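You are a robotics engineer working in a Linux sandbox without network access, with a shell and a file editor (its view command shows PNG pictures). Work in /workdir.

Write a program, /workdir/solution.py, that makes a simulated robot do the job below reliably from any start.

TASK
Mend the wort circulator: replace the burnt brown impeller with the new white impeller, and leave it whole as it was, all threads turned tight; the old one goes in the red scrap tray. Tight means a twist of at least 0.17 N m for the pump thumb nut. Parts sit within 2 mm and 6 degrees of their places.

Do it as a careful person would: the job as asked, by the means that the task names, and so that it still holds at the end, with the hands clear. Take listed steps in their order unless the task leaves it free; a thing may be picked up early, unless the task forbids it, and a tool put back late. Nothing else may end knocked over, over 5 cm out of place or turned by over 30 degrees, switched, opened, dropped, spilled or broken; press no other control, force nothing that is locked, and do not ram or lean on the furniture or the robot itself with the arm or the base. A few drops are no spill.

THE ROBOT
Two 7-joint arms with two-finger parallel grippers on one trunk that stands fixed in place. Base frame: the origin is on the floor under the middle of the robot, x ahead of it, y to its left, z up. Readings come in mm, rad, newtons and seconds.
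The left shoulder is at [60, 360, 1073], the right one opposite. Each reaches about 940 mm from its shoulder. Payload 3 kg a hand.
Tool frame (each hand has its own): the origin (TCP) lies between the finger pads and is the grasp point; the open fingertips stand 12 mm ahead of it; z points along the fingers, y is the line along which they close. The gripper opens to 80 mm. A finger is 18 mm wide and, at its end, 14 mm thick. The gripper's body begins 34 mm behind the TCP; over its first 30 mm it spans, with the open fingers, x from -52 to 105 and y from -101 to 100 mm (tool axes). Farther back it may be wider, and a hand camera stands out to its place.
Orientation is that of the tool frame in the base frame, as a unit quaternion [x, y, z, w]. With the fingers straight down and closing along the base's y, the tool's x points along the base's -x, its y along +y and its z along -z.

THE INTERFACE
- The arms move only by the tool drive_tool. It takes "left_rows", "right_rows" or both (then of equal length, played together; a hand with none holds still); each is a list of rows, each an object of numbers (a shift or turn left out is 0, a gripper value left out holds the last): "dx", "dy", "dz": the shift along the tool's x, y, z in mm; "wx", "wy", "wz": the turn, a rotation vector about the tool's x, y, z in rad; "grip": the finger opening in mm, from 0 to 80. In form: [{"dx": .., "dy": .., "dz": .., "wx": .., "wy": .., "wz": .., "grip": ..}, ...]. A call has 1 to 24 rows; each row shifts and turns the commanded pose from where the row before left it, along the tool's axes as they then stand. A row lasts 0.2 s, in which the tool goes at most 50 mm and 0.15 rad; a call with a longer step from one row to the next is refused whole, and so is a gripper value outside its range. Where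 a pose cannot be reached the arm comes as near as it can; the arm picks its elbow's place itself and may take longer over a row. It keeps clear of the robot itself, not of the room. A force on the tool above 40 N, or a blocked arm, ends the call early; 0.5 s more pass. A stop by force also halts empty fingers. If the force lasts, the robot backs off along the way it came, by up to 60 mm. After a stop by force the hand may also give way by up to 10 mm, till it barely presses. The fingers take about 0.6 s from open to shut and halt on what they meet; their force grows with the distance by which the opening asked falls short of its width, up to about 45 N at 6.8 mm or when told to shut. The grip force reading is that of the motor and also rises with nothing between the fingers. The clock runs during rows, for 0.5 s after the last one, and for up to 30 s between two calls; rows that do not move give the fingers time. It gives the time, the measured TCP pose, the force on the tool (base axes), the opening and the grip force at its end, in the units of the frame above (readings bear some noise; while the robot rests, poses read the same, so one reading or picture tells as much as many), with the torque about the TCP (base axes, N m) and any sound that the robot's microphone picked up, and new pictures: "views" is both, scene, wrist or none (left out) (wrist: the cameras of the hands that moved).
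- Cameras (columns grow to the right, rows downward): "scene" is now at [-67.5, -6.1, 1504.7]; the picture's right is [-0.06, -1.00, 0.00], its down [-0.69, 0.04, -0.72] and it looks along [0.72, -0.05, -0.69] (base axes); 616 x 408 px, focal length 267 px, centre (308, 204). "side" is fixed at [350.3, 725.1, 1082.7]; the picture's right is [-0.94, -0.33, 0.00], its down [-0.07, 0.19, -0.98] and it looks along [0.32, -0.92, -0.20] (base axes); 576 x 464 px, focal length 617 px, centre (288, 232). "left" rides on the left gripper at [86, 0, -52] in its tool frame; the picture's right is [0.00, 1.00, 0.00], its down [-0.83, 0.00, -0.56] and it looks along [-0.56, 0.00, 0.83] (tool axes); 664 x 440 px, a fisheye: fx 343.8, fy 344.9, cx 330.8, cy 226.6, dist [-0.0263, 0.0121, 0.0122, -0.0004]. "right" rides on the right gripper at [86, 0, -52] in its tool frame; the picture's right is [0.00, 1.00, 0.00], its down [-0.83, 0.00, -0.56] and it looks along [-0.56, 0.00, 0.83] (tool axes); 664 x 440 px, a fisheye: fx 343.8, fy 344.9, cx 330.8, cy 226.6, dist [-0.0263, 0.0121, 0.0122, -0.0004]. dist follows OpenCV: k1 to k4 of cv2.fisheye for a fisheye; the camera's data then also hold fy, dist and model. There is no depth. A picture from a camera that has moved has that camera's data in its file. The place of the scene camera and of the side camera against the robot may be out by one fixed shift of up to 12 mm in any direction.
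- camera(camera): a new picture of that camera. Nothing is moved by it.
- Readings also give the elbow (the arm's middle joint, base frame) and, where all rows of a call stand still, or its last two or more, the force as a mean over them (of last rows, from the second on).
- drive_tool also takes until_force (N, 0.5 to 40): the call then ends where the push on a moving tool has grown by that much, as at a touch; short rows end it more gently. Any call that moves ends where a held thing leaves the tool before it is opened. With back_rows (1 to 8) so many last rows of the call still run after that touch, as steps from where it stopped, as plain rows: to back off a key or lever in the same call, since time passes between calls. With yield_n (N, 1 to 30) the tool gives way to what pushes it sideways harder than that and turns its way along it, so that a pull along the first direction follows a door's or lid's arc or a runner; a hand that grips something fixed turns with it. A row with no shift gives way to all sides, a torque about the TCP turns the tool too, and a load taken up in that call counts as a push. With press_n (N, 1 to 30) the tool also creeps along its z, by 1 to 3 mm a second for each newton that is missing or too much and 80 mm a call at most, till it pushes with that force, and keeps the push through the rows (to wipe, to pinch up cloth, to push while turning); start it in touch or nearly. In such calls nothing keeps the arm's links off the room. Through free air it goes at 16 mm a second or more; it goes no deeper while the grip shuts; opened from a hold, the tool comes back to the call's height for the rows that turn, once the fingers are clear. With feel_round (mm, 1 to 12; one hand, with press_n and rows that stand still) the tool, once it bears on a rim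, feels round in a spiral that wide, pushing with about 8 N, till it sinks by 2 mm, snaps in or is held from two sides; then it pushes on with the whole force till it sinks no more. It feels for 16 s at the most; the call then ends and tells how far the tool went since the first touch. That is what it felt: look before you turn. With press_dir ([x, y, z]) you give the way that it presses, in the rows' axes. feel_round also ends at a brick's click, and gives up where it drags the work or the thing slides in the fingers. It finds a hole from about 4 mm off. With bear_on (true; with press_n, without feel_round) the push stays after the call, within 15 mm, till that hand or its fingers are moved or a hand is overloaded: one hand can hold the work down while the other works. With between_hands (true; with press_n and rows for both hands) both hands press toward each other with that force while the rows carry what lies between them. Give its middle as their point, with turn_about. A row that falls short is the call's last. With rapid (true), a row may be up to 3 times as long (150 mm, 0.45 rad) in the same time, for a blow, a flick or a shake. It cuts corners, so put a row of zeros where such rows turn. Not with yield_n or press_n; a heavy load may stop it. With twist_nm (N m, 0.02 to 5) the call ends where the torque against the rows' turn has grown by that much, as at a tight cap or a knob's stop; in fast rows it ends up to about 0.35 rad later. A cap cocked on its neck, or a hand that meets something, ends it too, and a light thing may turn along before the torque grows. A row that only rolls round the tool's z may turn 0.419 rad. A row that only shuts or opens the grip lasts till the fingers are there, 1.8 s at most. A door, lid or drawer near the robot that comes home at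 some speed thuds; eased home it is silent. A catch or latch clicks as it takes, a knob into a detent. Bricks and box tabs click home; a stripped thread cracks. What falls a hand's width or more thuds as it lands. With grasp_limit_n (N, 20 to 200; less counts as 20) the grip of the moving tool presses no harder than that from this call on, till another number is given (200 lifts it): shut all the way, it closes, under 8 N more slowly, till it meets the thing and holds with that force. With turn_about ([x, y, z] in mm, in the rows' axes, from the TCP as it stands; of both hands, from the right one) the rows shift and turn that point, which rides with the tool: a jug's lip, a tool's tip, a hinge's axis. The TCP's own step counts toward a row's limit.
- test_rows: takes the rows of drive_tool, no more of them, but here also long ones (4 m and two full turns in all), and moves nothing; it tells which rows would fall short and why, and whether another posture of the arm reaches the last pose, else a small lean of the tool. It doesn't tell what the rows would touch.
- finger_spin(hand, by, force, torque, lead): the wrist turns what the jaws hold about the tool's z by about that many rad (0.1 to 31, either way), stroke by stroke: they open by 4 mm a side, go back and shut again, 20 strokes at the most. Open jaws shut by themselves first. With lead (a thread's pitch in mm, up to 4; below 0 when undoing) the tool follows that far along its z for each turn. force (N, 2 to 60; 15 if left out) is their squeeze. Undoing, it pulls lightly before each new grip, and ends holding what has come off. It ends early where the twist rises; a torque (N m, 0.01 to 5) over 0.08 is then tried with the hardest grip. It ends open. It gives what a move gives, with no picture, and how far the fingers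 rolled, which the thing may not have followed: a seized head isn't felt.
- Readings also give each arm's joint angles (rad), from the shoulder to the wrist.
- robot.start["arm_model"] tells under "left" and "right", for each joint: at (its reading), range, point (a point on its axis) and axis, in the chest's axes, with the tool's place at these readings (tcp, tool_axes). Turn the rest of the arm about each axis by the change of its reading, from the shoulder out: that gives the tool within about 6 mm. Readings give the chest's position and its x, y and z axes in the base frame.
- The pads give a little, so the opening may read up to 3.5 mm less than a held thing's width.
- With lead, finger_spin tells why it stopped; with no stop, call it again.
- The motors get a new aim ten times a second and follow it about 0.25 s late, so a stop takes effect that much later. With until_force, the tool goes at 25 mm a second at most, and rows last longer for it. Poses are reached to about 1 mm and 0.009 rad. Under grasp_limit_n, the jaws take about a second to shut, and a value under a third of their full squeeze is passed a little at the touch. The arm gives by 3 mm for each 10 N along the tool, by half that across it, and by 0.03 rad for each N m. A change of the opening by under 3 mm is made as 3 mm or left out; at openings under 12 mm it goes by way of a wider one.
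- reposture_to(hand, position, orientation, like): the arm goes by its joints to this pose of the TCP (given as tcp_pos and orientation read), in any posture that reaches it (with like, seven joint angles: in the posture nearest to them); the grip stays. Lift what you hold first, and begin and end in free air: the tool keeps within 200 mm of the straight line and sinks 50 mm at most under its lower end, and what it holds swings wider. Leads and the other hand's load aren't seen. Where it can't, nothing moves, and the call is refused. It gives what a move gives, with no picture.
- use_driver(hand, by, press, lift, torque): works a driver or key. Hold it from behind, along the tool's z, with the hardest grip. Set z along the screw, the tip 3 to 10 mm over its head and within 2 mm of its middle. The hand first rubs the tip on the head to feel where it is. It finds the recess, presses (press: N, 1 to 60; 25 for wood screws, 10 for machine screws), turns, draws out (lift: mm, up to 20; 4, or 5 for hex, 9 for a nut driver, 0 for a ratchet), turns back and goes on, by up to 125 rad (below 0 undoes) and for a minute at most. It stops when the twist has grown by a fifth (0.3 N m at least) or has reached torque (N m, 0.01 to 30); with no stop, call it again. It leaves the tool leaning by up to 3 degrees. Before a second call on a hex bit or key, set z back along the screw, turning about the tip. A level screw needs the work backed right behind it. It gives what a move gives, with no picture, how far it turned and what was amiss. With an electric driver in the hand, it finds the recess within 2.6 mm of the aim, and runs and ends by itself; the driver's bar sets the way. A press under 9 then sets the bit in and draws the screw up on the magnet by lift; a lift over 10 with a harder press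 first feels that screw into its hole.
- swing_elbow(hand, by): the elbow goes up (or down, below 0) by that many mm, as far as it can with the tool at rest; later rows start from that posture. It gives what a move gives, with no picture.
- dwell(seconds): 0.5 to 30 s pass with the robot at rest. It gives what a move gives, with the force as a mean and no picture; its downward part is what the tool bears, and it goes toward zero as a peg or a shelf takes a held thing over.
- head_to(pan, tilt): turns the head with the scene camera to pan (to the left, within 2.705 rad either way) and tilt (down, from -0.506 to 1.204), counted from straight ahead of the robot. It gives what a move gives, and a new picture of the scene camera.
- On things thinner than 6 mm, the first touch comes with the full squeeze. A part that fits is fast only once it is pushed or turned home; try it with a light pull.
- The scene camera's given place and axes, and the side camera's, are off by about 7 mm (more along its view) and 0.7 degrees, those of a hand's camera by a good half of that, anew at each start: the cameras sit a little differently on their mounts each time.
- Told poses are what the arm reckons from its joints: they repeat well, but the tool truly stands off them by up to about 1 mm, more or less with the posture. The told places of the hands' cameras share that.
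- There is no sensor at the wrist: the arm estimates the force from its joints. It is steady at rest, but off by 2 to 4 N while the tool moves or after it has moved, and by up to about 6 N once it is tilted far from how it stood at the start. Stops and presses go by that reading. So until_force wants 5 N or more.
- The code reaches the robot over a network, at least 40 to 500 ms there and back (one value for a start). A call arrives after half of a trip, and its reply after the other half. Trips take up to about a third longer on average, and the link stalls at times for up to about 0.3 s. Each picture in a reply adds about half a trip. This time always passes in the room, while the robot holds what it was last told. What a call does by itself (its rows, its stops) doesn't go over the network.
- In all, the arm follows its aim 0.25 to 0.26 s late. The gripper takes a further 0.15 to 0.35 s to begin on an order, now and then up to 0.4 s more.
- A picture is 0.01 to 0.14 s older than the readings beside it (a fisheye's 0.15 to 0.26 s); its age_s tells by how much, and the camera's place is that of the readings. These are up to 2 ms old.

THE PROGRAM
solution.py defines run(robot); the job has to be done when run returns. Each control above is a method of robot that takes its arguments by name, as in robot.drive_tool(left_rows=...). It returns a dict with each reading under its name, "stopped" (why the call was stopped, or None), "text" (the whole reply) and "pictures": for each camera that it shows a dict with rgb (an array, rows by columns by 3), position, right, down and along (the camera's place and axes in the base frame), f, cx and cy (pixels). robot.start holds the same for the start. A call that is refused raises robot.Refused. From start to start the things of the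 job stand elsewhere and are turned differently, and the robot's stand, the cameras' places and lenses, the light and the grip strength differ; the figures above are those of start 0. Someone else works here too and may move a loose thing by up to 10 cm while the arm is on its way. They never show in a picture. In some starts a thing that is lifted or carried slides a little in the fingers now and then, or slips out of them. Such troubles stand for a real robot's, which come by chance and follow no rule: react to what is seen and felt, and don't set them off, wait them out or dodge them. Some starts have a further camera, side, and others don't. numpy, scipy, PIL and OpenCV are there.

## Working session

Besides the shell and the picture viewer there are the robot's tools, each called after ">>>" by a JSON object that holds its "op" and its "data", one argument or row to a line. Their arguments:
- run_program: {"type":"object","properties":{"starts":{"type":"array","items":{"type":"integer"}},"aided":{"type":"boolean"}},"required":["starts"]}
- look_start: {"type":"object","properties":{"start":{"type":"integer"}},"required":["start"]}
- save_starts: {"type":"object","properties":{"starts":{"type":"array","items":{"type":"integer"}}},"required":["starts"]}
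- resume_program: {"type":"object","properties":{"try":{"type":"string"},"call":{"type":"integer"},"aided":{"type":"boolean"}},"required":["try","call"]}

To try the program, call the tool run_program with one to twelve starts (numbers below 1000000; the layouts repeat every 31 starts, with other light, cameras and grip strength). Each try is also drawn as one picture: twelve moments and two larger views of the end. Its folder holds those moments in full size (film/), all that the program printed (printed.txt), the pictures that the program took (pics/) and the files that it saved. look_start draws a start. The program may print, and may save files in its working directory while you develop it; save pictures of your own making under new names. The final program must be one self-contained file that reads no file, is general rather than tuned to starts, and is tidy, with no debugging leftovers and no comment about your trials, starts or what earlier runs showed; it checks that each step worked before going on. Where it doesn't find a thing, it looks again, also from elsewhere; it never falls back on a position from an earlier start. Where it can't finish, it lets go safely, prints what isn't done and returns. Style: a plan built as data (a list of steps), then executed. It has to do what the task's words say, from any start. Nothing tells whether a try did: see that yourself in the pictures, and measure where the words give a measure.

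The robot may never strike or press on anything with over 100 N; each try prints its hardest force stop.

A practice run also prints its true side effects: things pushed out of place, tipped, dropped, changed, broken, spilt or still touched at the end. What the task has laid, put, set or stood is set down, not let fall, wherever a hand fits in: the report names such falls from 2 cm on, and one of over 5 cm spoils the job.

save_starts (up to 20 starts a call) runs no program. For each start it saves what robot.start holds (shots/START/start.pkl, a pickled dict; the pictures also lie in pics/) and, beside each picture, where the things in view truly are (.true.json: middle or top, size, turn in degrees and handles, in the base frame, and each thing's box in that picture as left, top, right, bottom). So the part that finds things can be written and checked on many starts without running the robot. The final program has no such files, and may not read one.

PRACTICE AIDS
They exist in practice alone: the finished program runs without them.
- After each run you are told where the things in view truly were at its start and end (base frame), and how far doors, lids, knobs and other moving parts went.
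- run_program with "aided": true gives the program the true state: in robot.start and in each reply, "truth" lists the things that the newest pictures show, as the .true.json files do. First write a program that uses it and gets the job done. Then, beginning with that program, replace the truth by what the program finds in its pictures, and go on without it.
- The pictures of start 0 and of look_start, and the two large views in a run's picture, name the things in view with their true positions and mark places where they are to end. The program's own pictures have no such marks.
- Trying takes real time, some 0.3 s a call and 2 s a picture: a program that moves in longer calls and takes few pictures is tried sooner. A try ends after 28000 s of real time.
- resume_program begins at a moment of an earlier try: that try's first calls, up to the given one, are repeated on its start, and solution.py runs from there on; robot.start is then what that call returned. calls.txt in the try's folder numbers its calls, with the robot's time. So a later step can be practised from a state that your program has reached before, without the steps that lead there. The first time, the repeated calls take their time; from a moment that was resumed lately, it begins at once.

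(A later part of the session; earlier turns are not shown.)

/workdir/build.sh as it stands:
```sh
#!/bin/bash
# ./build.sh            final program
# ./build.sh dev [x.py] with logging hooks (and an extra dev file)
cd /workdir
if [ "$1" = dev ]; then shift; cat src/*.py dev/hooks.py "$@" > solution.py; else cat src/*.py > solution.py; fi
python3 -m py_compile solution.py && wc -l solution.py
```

```bash
cd /workdir; cat src/50_scene.py
```

```text
# ---------------------------------------------------------------- what stands where

SURE = 0.45


class Scene:
    """What is believed about the pump, the table and the loose things."""

    def __init__(self):
        self.things = all_things()
        self.pump = self.table = None

    def solids(self, *apart_from):
        return [(PUMP, self.pump)] + [(thing.shape, thing.pose) for thing in self.things.values()
                                      if thing.pose is not None and thing not in apart_from]

    def set_pump(self, pose):
        """Places the pump as it is first found: whole, with the old impeller inside."""
        self.pump = pose
        for name in ('right nut', 'left nut', 'head', 'old impeller'):
            self.things[name].pose = pose @ self.things[name].seat

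    def over_pump(self, pose):
        return flat_gap(pose, self.pump) < 75 and pose[2, 3] > self.pump[2, 3] + 30

    @staticmethod
    def distance(points, solids):
        return np.min([shape.distance(moved(inverse(pose), points)) for shape, pose in solids], axis=0)

    def room(self, shape, pose, solids):
        """The least distance from a shape to these solids."""
        theirs = np.vstack([moved(place, other.points) for other, place in solids])
        return min(self.distance(moved(pose, shape.points), solids).min(), self.distance(theirs, [(shape, pose)]).min())

    def height(self, shape, pose):
        return moved(pose, shape.points)[:, 2].min() - self.pump[2, 3]

    def clutter_room(self, shape, pose):
        return self.table.clearance(moved(pose, shape.points)).min() if self.table else math.inf

    def crowding(self, tool, width, thing):
        """A cost for how near the open hand comes to anything but the thing, endless if it would touch."""
        hand, solids = hand_shape(round(width + FINGER_ROOM), whole=True), self.solids(thing)
        height = self.height(hand, tool)
        if height < 1.2:
            return math.inf
        room, clutter = self.room(hand, tool, solids), self.clutter_room(hand, tool)
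        if room < 2 or clutter < -12 or any(self.room(hand, raised(tool, by), solids) < 2 for by in (15, 30, 50)):
            return math.inf
        return 4 * max(2.5 - height, 0) + 3 * max(12 - room, 0) + 3 * max(15 - clutter, 0)

    def passable(self, arm, poses, floor):
        """Whether the hand and its load keep clear at all these poses, and above a floor."""
        solids = self.solids(arm.load)
        riders = [(hand_shape(round(arm.reading('opening')), whole=True), np.eye(4))]
        riders += [(arm.load.shape, arm.hold)] if arm.load else []
        return all(self.height(shape, pose @ hold) > floor and self.room(shape, pose @ hold, solids) > 6
                   and self.clutter_room(shape, pose @ hold) > 8 for pose in poses for shape, hold in riders)

    def route(self, arm, target):
        """The lowest way up, across and down to the target that keeps clear."""
        start = arm.aim
        floor = 62 if flat_gap(start, target) > 25 else 0
        for z in np.arange(min(start[2, 3], target[2, 3]), max(self.pump[2, 3] + 340, target[2, 3] + 1), 12):
            up, across = (raised(pose, max(z - pose[2, 3], 0)) for pose in (start, target))
            if self.passable(arm, arm.way(up, across, 10, 0.08), floor):
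                break
        return up, across, target

    def confirm(self, thing, views):
        """Fits the thing where it is believed to be, and tells whether it is there."""
        others = self.solids(thing)
        score, pose = settle_on(views, thing, thing.pose, others)
        free_score, free_pose = settle_on(views, thing, pose, others, loose=True)
        if free_score > score + 0.06 and thing.seat is not None:
            score, pose = free_score, free_pose
        if score > SURE:
            thing.pose = pose
        return score > SURE

    def tiles(self, thing, near, radius, level):
        """Search tiles round a point, with the spots in each where the thing could rest at this level."""
        steps, others = TILE * np.arange(-math.ceil(radius / TILE), math.ceil(radius / TILE) + 1), self.solids(thing)
        for x, y in itertools.product(steps, steps):
            middle = np.array([near[0] + x, near[1] + y, self.pump[2, 3] + level])
            spots = middle + TILE_SHIFTS
            below, above = (self.distance(spots + (0, 0, z), others) for z in (0, thing.middle[2]))
            if level:
                free = below < thing.shape.high[0]
            else:
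                mapped_as_clutter = 100 if thing.pose is None else 0
                free = self.table.look_up(self.table.to_clutter, spots) > -8 - mapped_as_clutter
                free &= self.table.look_up(self.table.to_edge, spots) > 0
            if math.hypot(x, y) < radius + TILE / 2 and (free & (above > 2)).any():
                yield middle, TILE_SHIFTS[free & (above > 2)]

    def could_rest(self, thing, pose):
        """Whether the thing would lie on something at this pose, and not inside anything."""
        nearest = self.distance(moved(pose, thing.shape.points), self.solids(thing)).min()
        return -5 < min(nearest, self.height(thing.shape, pose)) < 5

    def seek(self, thing, views, near, radius, upright=False):
        """Searches round a point for the thing: on the table, then on the pump. Tells whether it was found."""
        others = self.solids(thing)
        for levels in [(0,)] + ([] if upright or thing.seat is None else [(DECK, DECK + 9, DECK + 19)]):
            tiles = [tile for level in levels for tile in self.tiles(thing, near, radius, level)]
            fits = [(score, pose) for tilt in ((0,) if upright else thing.tilts)
                    for score, pose in search(views, thing, thing.rests(tilt), tiles, others, loose=any(levels))
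                    if self.could_rest(thing, pose)]
            if any(levels):
                fits += [settle_on(views, thing, raised(self.pump @ thing.seat, z), others, loose=True)
                         for z in range(0, thing.entry + 3, 4)]
            score, pose = max(fits, key=lambda fit: fit[0], default=(0.0, None))
            if score > SURE:
                thing.pose = pose
                return True
        return False

    def review(self, view, *apart_from):
        """Follows things on the table that the picture shows to have been moved."""
        for thing in self.things.values():
            if thing.pose is None or thing in apart_from or self.over_pump(thing.pose):
                continue
            others = self.solids(thing)
            in_sight = view.shows(moved(thing.pose, thing.core), others).mean() > 0.6
            if in_sight and settle_on([view], thing, thing.pose, others)[0] < SURE - 0.15:
                self.seek(thing, [view], thing.place(), 110, upright=True)

    def pump_as_seen(self, view):
        """The pump's pose by this one picture, which shares the arm's small errors at this spot."""
        return refine([view], PUMP, self.pump, self.pump, (1, 1, 0.5, 0.001, 0.001, 0.003), self.solids()[1:],
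                      reaches=(2, 1.5, 1, 1))

    def height_on_seat(self, thing, view):
        """How far above its seat the thing is seen to sit, or endless if it is not seen there."""
        seat, others = self.pump_as_seen(view) @ thing.seat, self.solids(thing)
        fits = [refine([view], thing.shape, raised(seat, z), seat, (0.15, 0.15, 2, 0.002, 0.002, 0.005), others,
                       reaches=(3, 2, 1.5, 1, 1)) for z in (0, 2, 4, 6)]
        score, pose = max(((likeness([view], thing, pose, others), pose) for pose in fits), key=lambda fit: fit[0])
        if score < SURE:
            return math.inf
        thing.pose = pose
        return pose[2, 3] - seat[2, 3]

    def fit_load(self, arm, view):
        """Finds how the thing sits in the fingers, where it may have slid or turned."""
        thing, others = arm.load, self.solids(arm.load)
        slides = [np.eye(4)] + [shift(z=4), shift(z=8), *(turn(y=angle) for angle in (-0.4, -0.2, 0.2, 0.4))]
        slides += [turn(z=angle) for angle in (-0.4, -0.2, 0.2, 0.4) if thing.period]
        fits = []
        for slide in slides:
            pose = refine([view], thing.shape, view.tool @ slide @ arm.hold, view.tool,
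                          (2, 0.7, 2, 0.01, 0.06, 0.1 if thing.period else 0.01), others, (6, 4, 3, 2, 1.5, 1, 1))
            fits.append((view.agreement(thing.shape, pose, others)[0] - 0.03 * bool(fits), pose))
        score, pose = max(fits, key=lambda fit: fit[0])
        if score > SURE - 0.15:
            thing.pose, arm.hold = pose, inverse(view.tool) @ pose


# ---------------------------------------------------------------- where things are to go

YAWS = np.radians(np.arange(0, 360, 15))


def postures(thing, tilts, yaw):
    """The ways in which the thing can rest on a plane with its y axis level."""
    return np.array([turn(z=yaw + more) @ thing.resting(sign * tilt)
                     for tilt in tilts for sign in ((1, -1) if tilt % 180 else (1,)) for more in YAWS])


def combine(spots, spot_costs, rests, rest_costs=0.0):
    poses = np.array([shift(*spot) for spot in spots]).reshape(-1, 1, 4, 4) @ rests
    costs = np.asarray(spot_costs)[:, None] + rest_costs + np.zeros(len(rests))
    return poses.reshape(-1, 4, 4), costs.ravel()


class Goal:
    """Where a thing is to go. It offers poses for it, each with a cost, and tells whether a pose meets it.

    point: about where it is. lead: from how high the thing is let down to it. slack: how far above
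    its pose the thing may come to rest. landmarks: the loose things by which it is found.
    """

    lead, slack, landmarks, tight_fit = 65.0, 3.0, (), False

    def __init__(self, scene, thing, arms):
        self.scene, self.thing, self.arms = scene, thing, arms


class OnPump(Goal):
    """In its own place on the pump. A nut counts as there once it sits on the start of its thread."""

    tight_fit = True

    def __init__(self, scene, thing, arms):
        super().__init__(scene, thing, arms)
        self.seat = scene.pump @ thing.seat
        self.point, self.lead = self.seat[:3, 3], thing.entry + 8
        self.slack = THREAD_LENGTH if thing.shape is NUT else 0.0

    def offers(self):
        yaws = [0.0] if self.thing.period else YAWS
        return combine([self.point], [0.0], np.array([turn(z=yaw_of(self.seat) + yaw) for yaw in yaws]))

    def met(self, pose):
        turned = self.thing.period and abs(wrapped(yaw_of(pose) - yaw_of(self.seat))) > 0.07
        return (flat_gap(pose, self.seat) < 2 and -3 < pose[2, 3] - self.point[2] < self.slack + 1.8
                and tilt_of(pose) < 0.09 and not turned)


class InTray(Goal):
    """Set down on the floor of the tray, standing or lying as it comes."""

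    def __init__(self, scene, thing, arms):
        super().__init__(scene, thing, arms)
        self.tray = scene.things['tray']
        self.point, self.landmarks = self.tray.place(), [self.tray]

    def offers(self):
        tilt = self.thing.nearest_tilt()
        reach = 0.5 if tilt else 1.0
        spots = np.array([(x * reach, y * reach, TRAY_FLOOR) for x in (-18, 0, 18) for y in (-28, -14, 0, 14, 28)])
        return combine(moved(self.tray.pose, spots), 0.7 * np.hypot(*spots[:, :2].T),
                       postures(self.thing, (tilt,), yaw_of(self.scene.pump)))

    def met(self, pose):
        x, y, _ = np.abs(moved(inverse(self.tray.pose) @ pose, self.thing.middle))
        low = self.scene.height(self.thing.shape, pose) < TRAY_FLOOR + 5
        return x < 26 and y < 36 and low and not self.thing.dropped


class OnTable(Goal):
    """At a free spot on the table, from where an arm can take it on to a point, or else to its seat."""

    def __init__(self, scene, thing, arms, point=None, tilt=0):
        super().__init__(scene, thing, arms)
        self.point, self.tilt = moved(scene.pump, thing.seat[:3, 3]) if point is None else point, tilt
        self.radius = np.hypot(*moved(thing.resting(tilt), thing.shape.points)[:, :2].T).max()

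    def margins(self, spots):
        """The room that the thing would have from other things, from the table's edge and from clutter."""
        table = self.scene.table
        room = np.min([self.scene.distance(spots + (0, 0, z), self.scene.solids(self.thing)) for z in (3, 33, 60)], 0)
        return np.array([room, table.look_up(table.to_edge, spots), table.look_up(table.to_clutter, spots)]) - self.radius

    def offers(self):
        spots = self.scene.table.spots
        onward = [arm for arm in self.arms if arm.spare_reach(shift(*self.point) @ pointing_down(0)) > -5]
        if onward:
            tools = np.array([shift(*spot) @ pointing_down(0) for spot in spots + (0, 0, 30)])
            spots = spots[onward[0].spare_reach(tools) > 20]
        margins = self.margins(spots)
        costs = 0.25 * np.linalg.norm((spots - self.point)[:, :2], axis=1)
        costs += 0.6 * np.maximum([[65], [85], [75]] - margins, 0).sum(0)
        free = margins.min(0) > 12
        tilts = [self.tilt + more for more in ((0,) if self.thing.period else (0, -14, 14))]
        rests = postures(self.thing, tilts, yaw_of(self.scene.pump))
        off_balance = np.abs(np.degrees(np.arccos(rests[:, 2, 2])) - self.tilt)
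        top_away = rests[:, :2, 2] @ self.scene.pump[:2, 0]
        poses, costs = combine(spots[free], costs[free], rests, 3 * off_balance + 25 * top_away * bool(self.tilt))
        return np.concatenate([poses, raised(poses, 5)]), np.concatenate([costs, costs + 80])

    def met(self, pose):
        spot = np.array([[*moved(pose, self.thing.middle)[:2], self.scene.pump[2, 3]]])
        return (abs(math.degrees(tilt_of(pose)) - self.tilt) < 16 and self.margins(spot).min() > 8
                and self.scene.height(self.thing.shape, pose) < 7)


# ---------------------------------------------------------------- choosing grips

def grips(thing):
    """Ways to hold the thing: a cost, the tool's pose in the thing's axes, the width, and the thing's
    poses to which that applies. A round thing may be thought of as turned any way about its axis."""
    if abs(thing.pose[2, 2]) > 0.98:
        spins = YAWS
    else:
        spins = math.atan2(thing.pose[2, 1], thing.pose[2, 0]) + np.array([0, math.pi])
    found = []
    for rank, (hold, width) in enumerate(thing.holds):
        for pitch, offset in itertools.product(np.radians(np.arange(-180, 180, 6)), (0, -5, 5)):
            grip = hold @ shift(x=offset) @ pointing_down(0, pitch)
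            cost = 12 * rank + 3 * abs(offset) + 10 * abs(pitch)
            if thing.period:
                found += [(cost, turn(z=spin) @ grip, width, thing.pose[None]) for spin in spins]
            else:
                found.append((cost, grip, width, np.array([thing.pose @ turn(z=spin) for spin in spins])))
    return sorted(found, key=lambda grip: grip[0])


def fits_hand(thing, grip, width):
    """Whether nothing but the pads touches the thing, with the fingers shut or open."""
    points = moved(inverse(grip), thing.shape.points)
    hands = (hand_shape(round(width + more), whole=True) for more in (3, FINGER_ROOM))
    return all(min(hand.distance(points).min(), thing.shape.distance(moved(grip, hand.points)).min()) > 0.4
               for hand in hands)


def best_pose(scene, arm, thing, grip, width, poses, costs, limit=math.inf):
    """The cheapest of these poses of the thing at which the arm can hold it so, with its cost."""
    tools = poses @ grip
    costs = costs + arm.strain(tools) + 6 * (1 + tools[:, :2, 0] @ scene.pump[:2, 0])
    lowest = (tools[:, 2, :3] @ HAND_CORNERS.T).min(1) + tools[:, 2, 3] - scene.pump[2, 3]
    costs[lowest < 1.2] = np.inf
    best = None
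    for index in np.argsort(costs)[:150]:
        if costs[index] >= limit:
            break
        cost = costs[index] + scene.crowding(tools[index], width, thing)
        if cost < limit and arm.can_reach(tools[index]):
            limit, best = cost, poses[index]
    return (math.inf if best is None else limit), best


def plan_pick(scene, arms, thing, goal):
    """The arm, the thing's pose, the grip and the width that serve best both here and at the goal.

    arms lists each arm with the cost of using it.
    """
    offers, best, limit = goal.offers(), None, math.inf
    for cost, grip, width, stances in grips(thing) if len(offers[1]) else ():
        least = cost + offers[1].min()
        for arm, extra in arms:
            if least + extra + arm.strain(stances @ grip).min() >= limit or not fits_hand(thing, grip, width):
                continue
            here, stance = best_pose(scene, arm, thing, grip, width, stances, 0.0, limit - least - extra)
            if stance is not None:
                there, pose = best_pose(scene, arm, thing, grip, width, *offers, limit - cost - extra - here)
                if pose is not None:
                    limit, best = cost + extra + here + there, (arm, stance, grip, width)
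    return best
```

```bash
cd /workdir; cat src/60_job.py
```

```text
# ---------------------------------------------------------------- the work

# Where the hand goes to look: x, y, z in the pump's axes, then yaw, lean and roll in degrees.
OVERVIEWS = [(-130, -220, 300), (-130, 40, 300)]
OTHER_OVERVIEWS = [(-90, 230, 250), (-90, 0, 230), (-90, -300, 230)]
CLOSE_LOOKS = [(-50, 0, 215), (-20, 0, 170, 0, -20), (-20, 0, 175, -25), (-20, 10, 175, -55, 0, 12),
               (-20, -10, 175, 55, 0, -12), (-25, -10, 175, 110)]

ATTEMPTS = 8
HOVER = 50.0
STROKE = 0.8
STROKE_OPENING = 32.0
STROKE_HEIGHT = 16.0
STROKES_PER_MM = 2 * math.pi / STROKE
TIGHT = 0.25


def strokes(way, count):
    """Rows that turn a thumb nut: shut, turn, open, turn back. A way of 1 tightens, -1 undoes."""
    forth, back = ([{'wz': sign * way * STROKE / 3}] * 3 for sign in (1, -1))
    return [{'grip': 0.0}, *forth, {'grip': STROKE_OPENING}, *back] * count


class Job:
    """The steps of the work. One arm works at a time, while the other rests clear of the table."""

    def __init__(self, robot):
        readings = dict(robot.start)
        self.arms = [Arm(robot, readings, side) for side in ('right', 'left')]
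        self.scene = Scene()
        self.first_views = [arm.view(readings['pictures'][arm.side]) for arm in self.arms]

    # Getting about and looking

    def travel(self, target):
        self.arm.move(*self.scene.route(self.arm, target))

    def park(self):
        self.travel(self.arm.rest)

    def arm_choices(self):
        return [(arm, 60 * (arm is not self.arm) + 30 * (not arm.calibrated)) for arm in self.arms]

    def work_with(self, arm):
        if arm is not self.arm:
            self.park()
            self.arm = arm
        if not arm.calibrated:
            self.calibrate([], pump_known=True)

    def look_from(self, x, y, z, yaw=0, lean=0, roll=0):
        """Takes a picture from a pose given in the pump's axes, or from as near to it as the arm reaches."""
        angles = np.radians([-self.arm.outward * yaw, lean, -self.arm.outward * roll])
        self.travel(self.arm.within_reach(self.scene.pump @ shift(x, y, z) @ pointing_down(*angles)))
        return self.arm.look()

    def look_at(self, thing, back, side, height):
        x, y, _ = moved(inverse(self.scene.pump), thing.place())
        return self.look_from(min(x - back, -20), y + side, height)

    def calibrate(self, views, pump_known):
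        """Learns where the camera sits on the hand, and with it where the pump is, from pictures all round."""
        arm, scene = self.arm, self.scene
        shape = WHOLE_PUMP if scene.over_pump(scene.things['head'].pose) else PUMP
        for pose in CLOSE_LOOKS:
            views.append(self.look_from(*pose))
            if not pump_known and pose is CLOSE_LOOKS[0]:
                share, pump = pump_in(views[-1])
                scene.set_pump(pump if share > SURE else scene.pump)
            arm.mount, pump = bundle(views, shape, arm.mount, scene.pump, 0.02 if pump_known else 8)
            if not pump_known:
                scene.set_pump(pump)
        for view in views:
            view.camera = view.tool @ arm.mount
        if np.median([view.agreement(shape, scene.pump)[0] for view in views]) < SURE:
            raise Mishap(f'the pictures of the {arm.side} hand do not agree on where the pump is')
        arm.calibrated = True

    def find(self, thing):
        """Looks for the thing where it was, then round about, then all over the table."""
        scene = self.scene
        if thing.pose is not None:
            near, view = thing.place(), self.arm.look()
            if scene.confirm(thing, [view]):
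                return scene.review(view, thing, self.arm.load)
            views = [self.look_at(thing, 50, 0, 185)]
            if scene.confirm(thing, views):
                return
            views.append(self.look_at(thing, 90, 50, 220))
            if scene.seek(thing, views, near, 120, upright=True) or scene.seek(thing, views, near, 150):
                return
        for places in (OVERVIEWS, OTHER_OVERVIEWS):
            if scene.seek(thing, [self.look_from(*place) for place in places], scene.pump[:3, 3], 480):
                return
        raise Mishap(f'the {thing.name} is nowhere to be seen')

    # Handling things

    def stages(self, thing, goal):
        """The goal, then places on the table at which to right the thing or leave it for the other arm."""
        tilts = [tilt for tilt in thing.tilts if tilt <= thing.nearest_tilt()]
        return [goal] + [OnTable(self.scene, thing, self.arms, goal.point, tilt) for tilt in tilts]

    def take(self, thing, goal):
        for _ in range(4):
            plans = (plan_pick(self.scene, self.arm_choices(), thing, stage) for stage in self.stages(thing, goal))
            arm, stance, grip, width = next(filter(None, plans), (None,) * 4)
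            if arm is None:
                self.find(thing)
                raise Mishap(f'no hand can get at the {thing.name}')
            self.work_with(arm)
            thing.pose = stance
            arm.open_to(width + FINGER_ROOM)
            self.travel(raised(stance @ grip, HOVER))
            self.find(thing)
            if gap(stance, thing.pose) < 6 and np.linalg.norm(rotation_between(stance, thing.pose)) < 0.2:
                self.reach_down(thing.pose @ grip, thing)
                return arm.grasp(thing, grip, width)
        raise Mishap(f'the {thing.name} does not stay where it is')

    def reach_down(self, tool, thing):
        self.travel(raised(tool, HOVER))
        self.arm.steady_at(raised(tool, HOVER))
        if self.arm.feel_upward(-HOVER, 5):
            self.arm.move(raised(tool, HOVER))
            raise Mishap(f'the fingers met something on their way to the {thing.name}')
        self.arm.steady_at(tool)

    def carry(self, thing, stages):
        """Brings the held thing over the first of these goals that the hand can serve. Gives it and the pose."""
        arm, scene = self.arm, self.scene
        clear = (scene.pump @ thing.seat)[2, 3] + thing.entry + 8 - thing.pose[2, 3]
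        if arm.feel_upward(max(clear, 4) if scene.over_pump(thing.pose) else 8, 4, force=30):
            arm.open_to(arm.width + FINGER_ROOM)
            raise Mishap(f'the {thing.name} does not come away')
        for _ in range(4):
            options = ((stage, best_pose(scene, arm, thing, inverse(arm.hold), arm.width, *stage.offers())[1])
                       for stage in stages)
            goal, pose = next((option for option in options if option[1] is not None), (None, None))
            if goal is None:
                raise Mishap(f'there is no place within reach for the {thing.name}')
            self.travel(raised(pose @ inverse(arm.hold), goal.lead))
            for landmark in goal.landmarks:
                self.find(landmark)
            self.travel(raised(pose @ inverse(arm.hold), goal.lead))
            view = arm.look()
            scene.fit_load(arm, view)
            scene.review(view, thing)
            tool = pose @ inverse(arm.hold)
            if goal.met(pose) and arm.strain(tool) + scene.crowding(tool, arm.width, thing) < math.inf:
                return goal, scene.pump_as_seen(view) @ inverse(scene.pump) @ pose if goal.tight_fit else pose
        raise Mishap(f'the place for the {thing.name} does not stay clear')

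    def set_down(self, thing, goal, pose):
        arm = self.arm
        above = raised(pose @ inverse(arm.hold), goal.lead)
        arm.move(above)
        arm.steady_at(above)

        def short():
            return thing.pose[2, 3] - pose[2, 3] > goal.slack + 1.5

        arm.feel_upward(-goal.lead - 7, 2.5)
        if short() and goal.tight_fit:
            arm.drive([{}, {}], press_n=10, feel_round=4, press_dir=[float(part) for part in -arm.aim[2, :3]])
        if short():
            raise Mishap(f'the {thing.name} does not go down into its place')
        arm.open_to(arm.width + FINGER_ROOM)
        thing.pose = raised(pose, np.clip(thing.pose[2, 3] - pose[2, 3], 0, goal.slack) if goal.tight_fit else 0)
        arm.move(raised(arm.aim, HOVER))

    def go_to_nut(self, nut, way):
        """Puts the open fingers round the nut, where they pass the head, and gives the strokes' first pose."""
        over_stud = self.scene.pump @ nut.seat @ shift(0, math.copysign(0.6, nut.seat[1, 3]), STROKE_HEIGHT)
        ends = [(arm, extra, np.array([over_stud @ pointing_down(yaw + sign * way * STROKE / 2) for sign in (1, -1)]))
                for arm, extra in self.arm_choices() for yaw in (math.pi / 2, -math.pi / 2)]
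        arm, _, (start, _) = min(ends, key=lambda option: option[1] + option[0].strain(option[2]).max())
        self.work_with(arm)
        arm.open_to(STROKE_OPENING)
        self.travel(raised(start, HOVER))
        start = self.scene.pump_as_seen(arm.look()) @ inverse(self.scene.pump) @ start
        self.reach_down(start, nut)
        return start

    def turn_nut(self, start, way, count, **options):
        """Makes strokes, and tells whether they were stopped. The hand ends open at their first pose."""
        stopped = self.arm.drive(strokes(way, count), **options)
        if stopped:
            self.arm.open_to(STROKE_OPENING)
            self.arm.move(start)
            self.arm.steady_at(start)
        return bool(stopped)

    # The steps of the plan

    def find_pump(self):
        def views():
            yield from self.first_views
            for arm, yaw, lean in itertools.product(self.arms, (0, -0.7, 0.7), (0, -0.4)):
                arm.move(shift(*arm.rest[:3, 3]) @ pointing_down(yaw, lean))
                yield arm.look()

        pump = next((pose for share, pose in map(pump_in, views()) if share > SURE), None)
        if pump is None:
            raise Trouble('the pump is nowhere to be seen')
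        self.scene.set_pump(pump)
        self.arms[1].move(self.arms[1].rest)

    def survey(self):
        scene = self.scene
        self.arm.open_to(80)
        overviews = [self.look_from(*place) for place in OVERVIEWS]
        views = []
        self.calibrate(views, pump_known=False)
        for view in overviews:
            view.camera = view.tool @ self.arm.mount
        views = overviews + views
        for thing in (scene.things['tray'], scene.things['new impeller']):
            scene.table = Table(scene.pump, views, scene.solids())
            if not scene.seek(thing, views[:3], scene.pump[:3, 3], 480, upright=True):
                self.find(thing)
        scene.table = Table(scene.pump, views, scene.solids())

    def unscrew(self, name):
        """Turns the nut until a light pull lifts it, and keeps hold of it."""
        nut = self.scene.things[name]
        if nut.dropped:
            return
        hold, width = nut.holds[0]
        start, grip = self.go_to_nut(nut, -1), hold @ pointing_down(0)
        count = round((THREAD_LENGTH + 0.3) * STROKES_PER_MM)
        for _ in range(16):
            self.turn_nut(start, -1, count)
            self.arm.move(raised(start, THREAD_LENGTH + grip[2, 3] - STROKE_HEIGHT))
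            nut.pose = self.arm.aim @ inverse(grip)
            self.arm.grasp(nut, grip, width)
            if not self.arm.feel_upward(6, 1, force=8):
                return
            self.arm.open_to(STROKE_OPENING)
            self.arm.move(start)
            count = 3
        raise Trouble(f'the {name} does not come off its thread')

    def bring(self, name, kind):
        """Moves the thing until it is seen to be at its goal."""
        thing = self.scene.things[name]
        goal = kind(self.scene, thing, self.arms)
        for _ in range(ATTEMPTS):
            if not self.arm.load:
                if thing.dropped or goal.met(thing.pose):
                    self.find(thing)
                if goal.met(thing.pose):
                    return
                self.take(thing, goal)
            self.set_down(thing, *self.carry(thing, self.stages(thing, goal)))
        raise Trouble(f'the {name} does not stay in its place')

    def tighten(self, name):
        """Turns the nut until its twist stops the hand thrice running, then on until the fingers slip."""
        nut = self.scene.things[name]
        start = self.go_to_nut(nut, 1)
        stops = 0
        for _ in range(50):
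            stops = stops + 1 if self.turn_nut(start, 1, 1 if stops else 3, twist_nm=TIGHT) else 0
            if stops == 3:
                self.turn_nut(start, 1, 6)
                break
        self.arm.move(raised(start, HOVER))
        view = self.look_at(nut, 30, 0, 165)
        height = self.scene.height_on_seat(nut, view)
        if stops < 3 or height > 1:
            self.bring(name, OnPump)
            raise Mishap(f'the {name} is not yet tight on the head')

    def check_pump(self):
        view = self.look_from(-30, 0, 175)
        for name in ('head', 'right nut', 'left nut'):
            if self.scene.height_on_seat(self.scene.things[name], view) > 1.5:
                raise Trouble(f'the {name} does not sit in its place')

    # Running them

    def do(self, step):
        for attempts_left in reversed(range(ATTEMPTS)):
            try:
                if self.arm.load is None and self.arm.reading('opening') < STROKE_OPENING - 4:
                    self.arm.open_to(STROKE_OPENING)
                return step.action(self, *step.arguments)
            except Mishap as mishap:
                print(f'{step.title}: {mishap}')
                if not attempts_left:
                    raise

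    def give_up(self):
        """Sets down what is held and takes the hand away, as far as that can be done."""
        arm, thing = self.arm, self.arm.load
        if thing:
            with contextlib.suppress(Trouble, arm.robot.Refused):
                self.set_down(thing, *self.carry(thing, self.stages(thing, OnTable(self.scene, thing, self.arms))))
        with contextlib.suppress(Trouble, arm.robot.Refused):
            if arm.load:
                arm.feel_upward(-self.scene.height(thing.shape, thing.pose) - 5, 3)
            arm.open_to(min(80, arm.reading('opening') + FINGER_ROOM))
            if self.scene.pump is not None:
                self.park()


def step(title, action, *arguments):
    return types.SimpleNamespace(title=title, action=action, arguments=arguments)


PLAN = [
    step('find the pump', Job.find_pump),
    step('look over the table', Job.survey),
    step('unscrew the right nut', Job.unscrew, 'right nut'),
    step('set the right nut aside', Job.bring, 'right nut', OnTable),
    step('unscrew the left nut', Job.unscrew, 'left nut'),
    step('set the left nut aside', Job.bring, 'left nut', OnTable),
    step('set the head aside', Job.bring, 'head', OnTable),
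    step('put the old impeller in the tray', Job.bring, 'old impeller', InTray),
    step('fit the new impeller', Job.bring, 'new impeller', OnPump),
    step('put the head back', Job.bring, 'head', OnPump),
    step('put the right nut on its stud', Job.bring, 'right nut', OnPump),
    step('put the left nut on its stud', Job.bring, 'left nut', OnPump),
    step('tighten the right nut', Job.tighten, 'right nut'),
    step('tighten the left nut', Job.tighten, 'left nut'),
    step('see that the pump is whole', Job.check_pump),
    step('see that the old impeller is in the tray', Job.bring, 'old impeller', InTray),
    step('take the hands away', Job.park),
]


def run(robot):
    job = Job(robot)
    for number, current in enumerate(PLAN):
        try:
            job.do(current)
        except (Trouble, robot.Refused) as trouble:
            job.give_up()
            print(f'Stopped: {trouble}. Not done:', '; '.join(left.title for left in PLAN[number:]))
            return
    print('Done: the new impeller is in, the pump is whole and tight, and the old impeller is in the tray.')
```

```bash
cd /workdir; cat dev/hooks.py; cat dev/an.py; cat dev/sv.py; cat dev/dl.py; ./build.sh dev
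```

```text
# ======== DEV HOOKS ========
import pickle, time, traceback, builtins
np.set_printoptions(precision=1, suppress=True, linewidth=200)
_log = open('log.txt', 'w')
_G = types.SimpleNamespace(job=None, n=0, truth=[], clock=0)
def log(*a):
    builtins.print('%6.1f' % _G.clock, *a, file=_log); _log.flush()
def print(*a):
    builtins.print('%.0f' % _G.clock, *[str(x)[:160] for x in a]); log('PRINT', *a)
def rel(T):
    P = _G.job.scene.pump if _G.job and _G.job.scene.pump is not None else np.eye(4)
    return inverse(P) @ T
def ftool(T):
    T = rel(T); y = math.atan2(-T[0, 1], T[1, 1]); r = np.degrees(rotation_between(pointing_down(y), T))
    return '%s y%.0f l%.0f r%.1f' % (T[:3, 3], math.degrees(y), r[1], r[0])
def fthing(T):
    if T is None: return 'None'
    T = rel(T)
    return '%s yaw%.1f tilt%.1f' % (T[:3, 3], math.degrees(yaw_of(T)), math.degrees(tilt_of(T)))
_KEY = {'right nut': ('nut', 8, 0), 'left nut': ('nut', 8, 0), 'head': ('steel pump head', 26, -14), 'old impeller': ('burnt', 28, 0), 'new impeller': ('white', 28, 0), 'tray': ('tray', 15, 0)}
def versus(thing):
    key, z, x = _KEY[thing.name]
    ts = [t for t in _G.truth if key in t['name'] and 'centre' in t and 'goal' not in t['name']]
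    if not ts or thing.pose is None: return ''
    c = moved(thing.pose, (x, 0, z))
    t = min(ts, key=lambda t: np.linalg.norm(c - t['centre']))
    return '| err %s true yaw %s tilt %s' % (c - t['centre'], t['yaw'], t['tilt'])
class Proxy:
    def __init__(s, r): s._r = r; s.start = r.start; s.Refused = r.Refused; s.calls = 0
    def __getattr__(s, name):
        def call(**k):
            r = getattr(s._r, name)(**k); s.calls += 1
            _G.clock = r.get('clock', _G.clock)
            if r.get('truth') and name == 'camera': _G.truth = r['truth']
            if name == 'drive_tool':
                h = 'left' if 'left_rows' in k else 'right'; rows = k[h + '_rows']
                if rows == [{}]: return r
                T = shift(*r[h + '_tcp_pos']); T[:3, :3] = Rotation.from_quat(r[h + '_orientation']).as_matrix()
                heard = [l for l in r['text'].split('\n') if 'heard' in l]
                if any('crack' in l for l in heard): print('CRACK')
                log('   #%d' % s.calls, h[0], len(rows), {a: b for a, b in k.items() if 'rows' not in a and a != 'press_dir'} or '', ftool(T), 'F', np.array(r[h + '_contact_force']), 'Tz', r[h + '_ft_torque'][2], 'o', r[h + '_opening'], r[h + '_finger_force'], 'STOP ' + r['stopped'][:90] if r['stopped'] else '', *heard)
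            elif name == 'test_rows' and 'every row is in reach' not in r['text']: log('   test_rows', r['text'][:150].replace('\n', ' '))
            return r
        return call
def wrap(owner, name, before=None, after=None):
    old = getattr(owner, name) if owner else globals()[name]
    def new(*a, **k):
        if before: before(*a, **k)
        t0 = time.process_time(); r = old(*a, **k); _G.dt = time.process_time() - t0
        if after: after(r, *a, **k)
        return r
    if owner: setattr(owner, name, new)
    else: globals()[name] = new
def _save(view, arm, picture):
    sc = _G.job.scene if _G.job else None
    pic = {k: v for k, v in picture.items() if k != 'rgb'}
    pic['png'] = cv2.imencode('.png', np.asarray(picture['rgb'], np.uint8))[1]
    pickle.dump(dict(pic=pic, tool=view.tool, opening=arm.reading('opening'), mount=arm.mount, side=arm.side, truth=_G.truth, clock=_G.clock,
                     pump=sc and sc.pump, poses=sc and {n: t.pose for n, t in sc.things.items()}, load=arm.load and arm.load.name, hold=arm.hold), open('v%03d.pkl' % _G.n, 'wb'))
    log(' view v%03d' % _G.n, arm.side, ftool(view.tool)); _G.n += 1
wrap(Arm, 'view', after=_save)
wrap(Job, '__init__', after=lambda r, job, robot: setattr(_G, 'job', job))
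wrap(Job, 'do', before=lambda job, st: log('=== ', st.title))
def _cal(r, job, *a, **k):
    log('calibrated', job.arm.side, job.scene.pump[:3, 3], '%.2f' % math.degrees(yaw_of(job.scene.pump)), job.arm.mount[:3, 3])
wrap(Job, 'calibrate', after=_cal)
wrap(Job, 'survey', after=lambda r, job: pickle.dump(job.scene.table.__dict__, open('table.pkl', 'wb')))
_best = []
wrap(None, 'settle_on', after=lambda r, *a, **k: _best.append(r[0]))
def _found(tag):
    def f(r, scene, thing, *a, **k):
        log(' ', tag, thing.name, r, np.round(100 * np.array(sorted(_best)[::-1][:4] if tag == 'seek' else _best)).astype(int), fthing(thing.pose), versus(thing), '%.1fs' % _G.dt)
    return f
wrap(Scene, 'confirm', before=lambda *a, **k: _best.clear(), after=_found('confirm'))
wrap(Scene, 'seek', before=lambda *a, **k: _best.clear(), after=_found('seek'))
wrap(Scene, 'height_on_seat', after=lambda r, sc, thing, v: log('  height', thing.name, '%.2f' % r, versus(thing)))
wrap(Scene, 'pump_as_seen', after=lambda r, sc, v: log('  pump as seen', fthing(r)))
wrap(Scene, 'fit_load', before=lambda sc, arm, v: setattr(_G, 'hold', arm.hold),
     after=lambda r, sc, arm, v: log('  load', arm.load.name, 'moved', (arm.hold - _G.hold)[:3, 3], np.degrees(rotation_between(_G.hold, arm.hold)), 'agree %.2f' % v.agreement(arm.load.shape, arm.load.pose, sc.solids(arm.load))[0], versus(arm.load)))
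wrap(None, 'plan_pick', after=lambda r, sc, arms, thing, goal: log(' plan', thing.name, type(goal).__name__, getattr(goal, 'tilt', ''), r and (r[0].side, ftool(r[1] @ r[2]), 'grip', r[2][:3, 3]), '%.1fs' % _G.dt))
wrap(Job, 'carry', after=lambda r, job, thing, st: log(' carry', thing.name, type(r[0]).__name__, fthing(r[1])))
_run = run
def run(robot):
    try: _run(Proxy(robot))
    except Exception:
        log(traceback.format_exc()); builtins.print(traceback.format_exc()[-900:])
import sys,glob,re
for d in sorted(glob.glob('/workdir/runs/'+sys.argv[1]+'*'),key=lambda d:(d.split('/')[-1][:3],int(d.split('start')[-1]))):
    print('##',d.split('/')[-1]); step=''; shown=''
    for l in open(d+'/log.txt'):
        l=l.rstrip()
        if '===' in l: step=l.split('===')[1].strip(); continue
        odd=any(k in l for k in ('PRINT','False','passed its limit','feel_round','heard','Trace','Error','test_rows','blocked')) or (' seek' in l and 'look over' not in step) or 'calibrated left' in l
        m=re.search(r'err \[([^\]]*)\]',l)
        if m and 'tray' not in l and max(abs(float(x)) for x in m.group(1).split())>2.2: odd=True
        m=re.search(r'load .* moved \[([^\]]*)\] \[([^\]]*)\] agree (\S+)',l)
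        if m and (max(abs(float(x)) for x in (m.group(1)+' '+m.group(2)).split())>2.2 or float(m.group(3))<0.5): odd=True
        m=re.search(r'confirm .* True \[ *(\d+) +(\d+)',l)
        if m and max(map(int,m.groups()))<56: odd=True
        if odd and 'Done:' not in l:
            if step!=shown: print('  -',step); shown=step
            l=re.sub(r'STOP stopped in row (\d+) \(\w+ hand\): ',r'STOP\1 ',l); l=re.sub(r' +',' ',l)
            print('   ',l[:int(sys.argv[2]) if len(sys.argv)>2 else 170])
# python3 dev/sv.py RUNDIR n n n ... : montage of saved views with believed outlines (-n: plain)
exec(open('/workdir/dev/dl.py').read())
d=glob.glob('/workdir/runs/'+sys.argv[1])[0]; ims=[]; plain='-n' in sys.argv
for n in [a for a in sys.argv[2:] if a!='-n']:
    v=rv('%s/v%03d.pkl'%(d,int(n)))
    ims.append(draw(v,[] if plain or v.scene.pump is None else v.scene.solids(),None,1)); cv2.putText(ims[-1],n,(5,25),0,.8,(0,255,255),2)
mont(ims,2 if len(ims)>1 else 1)
# dev loader on the real sources
import sys, pickle, glob, re, json, time
for _f in sorted(glob.glob('/workdir/src/*.py')): exec(compile(open(_f).read(),_f,'exec'))
np.set_printoptions(precision=2, suppress=True, linewidth=170)
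def load(f): return pickle.load(open(f,'rb'))
def tcp(s,h):
    T=np.eye(4); T[:3,:3]=Rotation.from_quat(s[h+'_orientation']).as_matrix(); T[:3,3]=s[h+'_tcp_pos']; return T
def campose(p):
    T=np.eye(4); T[:3,:3]=np.array([p['right'],p['down'],p['along']]).T; T[:3,3]=p['position']; return T
def view(f):
    s=load(f); h=s['cam']; v=View(s['pic'],tcp(s,h),s[h+'_opening'],inverse(tcp(s,h))@campose(s['pic'])); v.rgb=np.asarray(s['pic']['rgb'],np.float32); v.snap=s; v.name=f; return v
MT=load('/workdir/dev/mounts.pkl')
def cview(f):
    v=view(f); v.start=int(re.search(r'start(\d+)',f).group(1)); v.pump=MT[v.start][1]
    if v.snap['cam']=='right': v.camera=v.tool@MT[v.start][0]
    return v
def tr(v,name): return [t for t in v.snap['truth'] if name in t['name'] and 'centre' in t]
_s=open('/workdir/dev/dims.py').read(); exec(_s[_s.index('def draw('):_s.index('D=dict(')])
def rv(f):
    """a view saved by the hooks, with its scene"""
    s=load(f); pic=dict(s['pic']); pic['rgb']=cv2.imdecode(pic['png'],1)
    v=View(pic,s['tool'],s['opening'],s['mount']); v.rgb=np.asarray(pic['rgb'],np.float32); v.snap=s
    sc=Scene(); sc.pump=s['pump']
    for n,p in (s['poses'] or {}).items(): sc.things[n].pose=p
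    import os
    tf=os.path.dirname(f)+'/table.pkl'
    if os.path.exists(tf): sc.table=Table.__new__(Table); sc.table.__dict__=load(tf)
    v.scene=sc
    return v
1582 solution.py
```

>>> {"op": "run_program", "data": {
  "starts": [3,5],
  "aided": true
}}

```text
start 3: the program ran to its end; ended at 676 s after 432 calls; force stops 0; side effects: none; picture: runs/020_start3/film.png
truly, at the start (base frame, mm): white impeller middle [686.0, -221.0, 773.0], turned -169.0 degrees; steel pump head middle [731.0, 0.0, 837.0], turned -90.0 degrees; pump thumb nut middle [745.0, 52.0, 825.0], turned -90.0 degrees; pump thumb nut middle [745.0, -52.0, 825.0], turned -90.0 degrees; red scrap tray top [807.0, 148.0, 749.0], turned -125.0 degrees; red scrap tray middle [807.0, 148.0, 760.0], turned -125.0 degrees; leaflet middle [941.0, -202.0, 878.0], turned -97.0 degrees
truly, at the end (base frame, mm): white impeller middle [745.0, 0.0, 809.0], turned -159.0 degrees; steel pump head middle [731.0, 1.0, 837.0], turned -90.0 degrees; pump thumb nut middle [646.0, 141.0, 753.0], turned -44.0 degrees; pump thumb nut middle [745.0, -52.0, 825.0], turned -118.0 degrees; burnt brown impeller middle [787.0, 140.0, 777.0], turned -84.0 degrees; red scrap tray top [807.0, 148.0, 749.0], turned -125.0 degrees
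206 set the right nut aside: the right nut slipped out of the fingers
548 put the right nut on its stud: the fingers met something on their way to the right nut
584 put the right nut on its stud: the fingers shut to 26 mm instead of on the right nut
597 put the right nut on its stud: the fingers shut to 26 mm instead of on the right nut
611 put the right nut on its stud: the fingers shut to 26 mm instead of on the right nut
626 put the right nut on its stud: the fingers shut to 26 mm instead of on the right nut
640 put the right nut on its stud: the fingers shut to 26 mm instead of on the right nut
655 put the right nut on its stud: the fingers shut to 26 mm instead of on the right nut
670 put the right nut on its stud: the fingers shut to 26 mm instead of on the right nut
676 Stopped: the fingers shut to 26 mm instead of on the right nut. Not done: put the right nut on its stud; put the left nut on its stud; tighten the right nut; tighten the left nut; see that the pump is whole; see that the old impeller

start 5: the program ran to its end; ended at 952 s after 343 calls; force stops 3, the hardest at 40 N; side effects: none; picture: runs/020_start5/film.png
truly, at the start (base frame, mm): white impeller middle [543.0, -557.0, 773.0], turned -73.0 degrees; steel pump head middle [517.0, -446.0, 837.0], turned -135.0 degrees; pump thumb nut middle [564.0, -419.0, 825.0], turned -135.0 degrees; pump thumb nut middle [490.0, -493.0, 825.0], turned -135.0 degrees; red scrap tray top [589.0, -285.0, 749.0], turned -109.0 degrees
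truly, at the end (base frame, mm): white impeller middle [526.0, -456.0, 809.0], turned -58.0 degrees; steel pump head middle [518.0, -447.0, 837.0], turned -135.0 degrees; pump thumb nut middle [564.0, -419.0, 825.0], turned -34.0 degrees; pump thumb nut middle [490.0, -493.0, 825.0], turned -19.0 degrees; burnt brown impeller middle [588.0, -284.0, 777.0], turned -119.0 degrees; red scrap tray top [589.0, -285.0, 749.0], turned -109.0 degrees; red scrap tray middle [589.0, -285.0, 760.0], turned -109.0 degrees
952 Done: the new impeller is in, the pump is whole and tight, and the old impeller is in the tray.
```

```bash
cd /workdir; python3 dev/an.py 020 200
```

```text
## 020_start3
  - set the right nut aside
     206.0 PRINT set the right nut aside: the right nut slipped out of the fingers
     208.1 confirm right nut False [0 0] [ -60.2 -120.5 66.7] yaw45.2 tilt0.1 | err [-60.9 -67.7 -5.1] true yaw -90.0 tilt 0 0.0s
     211.5 confirm right nut False [0 0] [ -60.2 -120.5 66.7] yaw45.2 tilt0.1 | err [-60.9 -67.7 -5.1] true yaw -90.0 tilt 0 0.0s
     213.7 seek right nut True [71 26] [ -4.8 -138.2 -0.1] yaw0.2 tilt0.0 | err [ -5.6 -85.6 -71.8] true yaw -90.0 tilt 0 0.2s
  - set the left nut aside
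     369.1 load left nut moved [-0.8 0.1 -0.3] [0.1 0.4 0. ] agree 0.73 | err [-98.3 89.7 -6.3] true yaw -90.0 tilt 0
     380.5 confirm left nut True [79 81] [-99.5 140.7 -0. ] yaw45.0 tilt0.0 | err [-99.3 89.6 -71.8] true yaw -90.0 tilt 0 0.0s
  - set the head aside
     398.1 load head moved [-0. 0. -0.5] [ 0. -0.3 -0.1] agree 0.67 | err [ -13.5 -347.1 -0.7] true yaw -90.0 tilt 0
     410.9 confirm head True [68 68] [ -19.1 -360. -0.1] yaw-59.9 tilt0.1 | err [ -13.6 -347.2 -65.9] true yaw -90.0 tilt 0 0.1s
  - put the old impeller in the tray
     410.9 test_rows right hand would fall short: row 5 (row 5: the arm is stretched; short by 12.0 mm and 0.017 rad; no clear posture reaches the last pose from here)
     410.9 test_rows right hand would fall short: row 5 (row 5: the arm is stretched; short by 27.0 mm and 0.052 rad; no clear posture reaches the last pose from here)
     434.8 test_rows right hand would fall short: row 2 (row 2: the arm is stretched; short by 10.0 mm and 0.0 rad; no clear posture reaches the last pose from here)
     434.8 test_rows right hand would fall short: row 2 (row 2: the arm is stretched; short by 4.0 mm and 0.0 rad; no clear posture reaches the last pose from here)
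     434.8 test_rows right hand would fall short: row 2 (row 2: the arm is stretched; short by 5.0 mm and 0.0 rad; no clear posture reaches the last pose from here)
     434.8 test_rows right hand would fall short: row 2 (row 2: the arm is stretched; short by 9.0 mm and 0.017 rad; no clear posture reaches the last pose from here)
     449.9 test_rows right hand would fall short: row 2 (row 2: the arm is stretched; short by 33.0 mm and 0.052 rad; no clear posture reaches the last pose from here)
     449.9 test_rows right hand would fall short: row 2 (row 2: the arm is stretched; short by 10.0 mm and 0.017 rad; no clear posture reaches the last pose from here)
     449.9 test_rows right hand would fall short: row 2 (row 2: the arm is stretched; short by 61.0 mm and 0.105 rad; no clear posture reaches the last pose from here)
     449.9 test_rows right hand would fall short: row 2 (row 2: the arm is stretched; short by 31.0 mm and 0.07 rad; no clear posture reaches the last pose from here)
     449.9 test_rows right hand would fall short: row 1 (row 1: the arm is stretched; short by 5.0 mm and 0.017 rad; no clear posture reaches the last pose from here)
     449.9 test_rows right hand would fall short: row 1 (row 1: the arm is stretched; short by 7.0 mm and 0.035 rad; no clear posture reaches the last pose from here)
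     449.9 test_rows right hand would fall short: row 1 (row 1: the arm is stretched; short by 8.0 mm and 0.052 rad; no clear posture reaches the last pose from here)
     462.8 test_rows right hand would fall short: row 2 (row 2: the arm is stretched; short by 53.0 mm and 0.087 rad; no clear posture reaches the last pose from here)
  - fit the new impeller
     495.4 load new impeller moved [0. 0.5 0.1] [ 0.4 0.2 -0. ] agree 0.64 | err [ 58.4 221.6 77. ] true yaw -169.0 tilt 0
     504.7 confirm new impeller True [77 77] [ 0. -0.3 36.1] yaw29.9 tilt0.1 | err [ 58.7 221.2 36.3] true yaw -169.0 tilt 0 0.1s
  - put the head back
     510.4 confirm head True [70 70] [ -19.1 -359.9 -0.1] yaw-60.1 tilt0.2 | err [ -13.6 -347.1 -65.9] true yaw -90.0 tilt 0 0.1s
     522.7 load head moved [-0. 0.1 -0.6] [ 0.1 -0.2 0.1] agree 0.68 | err [-0.6 0.3 33.6] true yaw -90.0 tilt 0
  - put the right nut on its stud
     532.9 confirm right nut True [70 76] [ -2.5 -136.1 -0.1] yaw0.2 tilt0.0 | err [ -3.3 -83.5 -71.8] true yaw -90.0 tilt 0 0.0s
     542.5 confirm right nut True [57 67] [ -1.3 -137.5 -4. ] yaw-44.8 tilt0.3 | err [ -2. -84.9 -75.8] true yaw -90.0 tilt 0 0.0s
     547.6 PRINT put the right nut on its stud: the fingers met something on their way to the right nut
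     548.5 confirm right nut True [69 70] [ -1.2 -137.3 -4. ] yaw-44.8 tilt0.3 | err [ -1.9 -84.7 -75.8] true yaw -90.0 tilt 0 0.0s
     551.1 confirm right nut True [67 67] [ -1.3 -137.5 -4.1] yaw-44.9 tilt0.3 | err [ -2. -84.9 -75.8] true yaw -90.0 tilt 0 0.0s
     563.5 load right nut moved [-0.3 -0.2 -0.2] [-0.3 -0.1 0. ] agree 0.49 | err [ 0.2 0.1 -3.6] true yaw -119.0 tilt 180
     571.5 confirm right nut True [45 48] [ 0.4 -54.4 71.9] yaw90.0 tilt0.1 | err [-0.1 -2.9 0.1] true yaw -119.0 tilt 180 0.1s
     577.8 confirm right nut True [55 67] [ 0.3 -51.4 67.6] yaw90.0 tilt1.8 | err [-0.4 0.2 -4.2] true yaw -119.0 tilt 180 0.1s
     584.2 PRINT put the right nut on its stud: the fingers shut to 26 mm instead of on the right nut
     590.7 confirm right nut True [63 63] [ 0.3 -51.6 67.6] yaw89.9 tilt1.8 | err [-0.4 -0.1 -4.2] true yaw -119.0 tilt 180 0.1s
     597.2 PRINT put the right nut on its stud: the fingers shut to 26 mm instead of on the right nut
     603.7 confirm right nut True [63 62] [ 0.2 -51.4 67.6] yaw90.1 tilt1.8 | err [-0.5 0.1 -4.2] true yaw -119.0 tilt 180 0.1s
     611.3 PRINT put the right nut on its stud: the fingers shut to 26 mm instead of on the right nut
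     617.9 confirm right nut True [59 59] [ 0.3 -51.5 67.6] yaw90.4 tilt1.8 | err [-0.4 0. -4.2] true yaw -119.0 tilt 180 0.1s
     625.5 PRINT put the right nut on its stud: the fingers shut to 26 mm instead of on the right nut
     632.2 confirm right nut True [61 63] [ 0.3 -51.4 67.6] yaw90.2 tilt1.8 | err [-0.4 0.1 -4.2] true yaw -119.0 tilt 180 0.1s
     639.6 PRINT put the right nut on its stud: the fingers shut to 26 mm instead of on the right nut
     646.3 confirm right nut True [60 61] [ 0.3 -51.6 67.6] yaw90.3 tilt1.8 | err [-0.4 -0. -4.2] true yaw -119.0 tilt 180 0.1s
     655.1 PRINT put the right nut on its stud: the fingers shut to 26 mm instead of on the right nut
     661.7 confirm right nut True [57 58] [ 0.2 -51.3 67.6] yaw90.4 tilt1.8 | err [-0.5 1.2 -4.2] true yaw -118.0 tilt 180 0.1s
     670.3 PRINT put the right nut on its stud: the fingers shut to 26 mm instead of on the right nut
     675.6 PRINT Stopped: the fingers shut to 26 mm instead of on the right nut. Not done: put the right nut on its stud; put the left nut on its stud; tighten the right nut; tighten the left nut; see tha
## 020_start5
  - unscrew the right nut
     187.6 #47 r 24 [ 0.4 -51.9 87.7] y67 l-0 r-0.3 F [ 0. -0.6 1.2] Tz -0.02 o 23.3 44.0 STOP9 the force on the tool passed its limit at 40 N (the reading
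  - unscrew the left nut
     361.2 #92 r 24 [ 0.1 52.7 87.5] y67 l0 r-0.1 F [ 0.4 -1. 1.5] Tz 0.09 o 23.8 43.6 STOP9 the force on the tool passed its limit at 40 N (the reading
     369.6 #100 r 24 [-0.1 52.2 87.3] y67 l-0 r-0.1 F [ 1. -0.3 1. ] Tz 0.05 o 23.8 43.9 STOP1 the force on the tool passed its limit at 40 N (the reading
  - put the head back
     512.5 #196 r 2 {'press_n': 10, 'feel_round': 4} [ 0.3 -0. 108.4] y30 l-0 r-0.0 F [ 0.5 -0.9 -2. ] Tz -0.07 o 26.8 44.2 STOP2 it sank and bears again, or is held from two sides; the com
```

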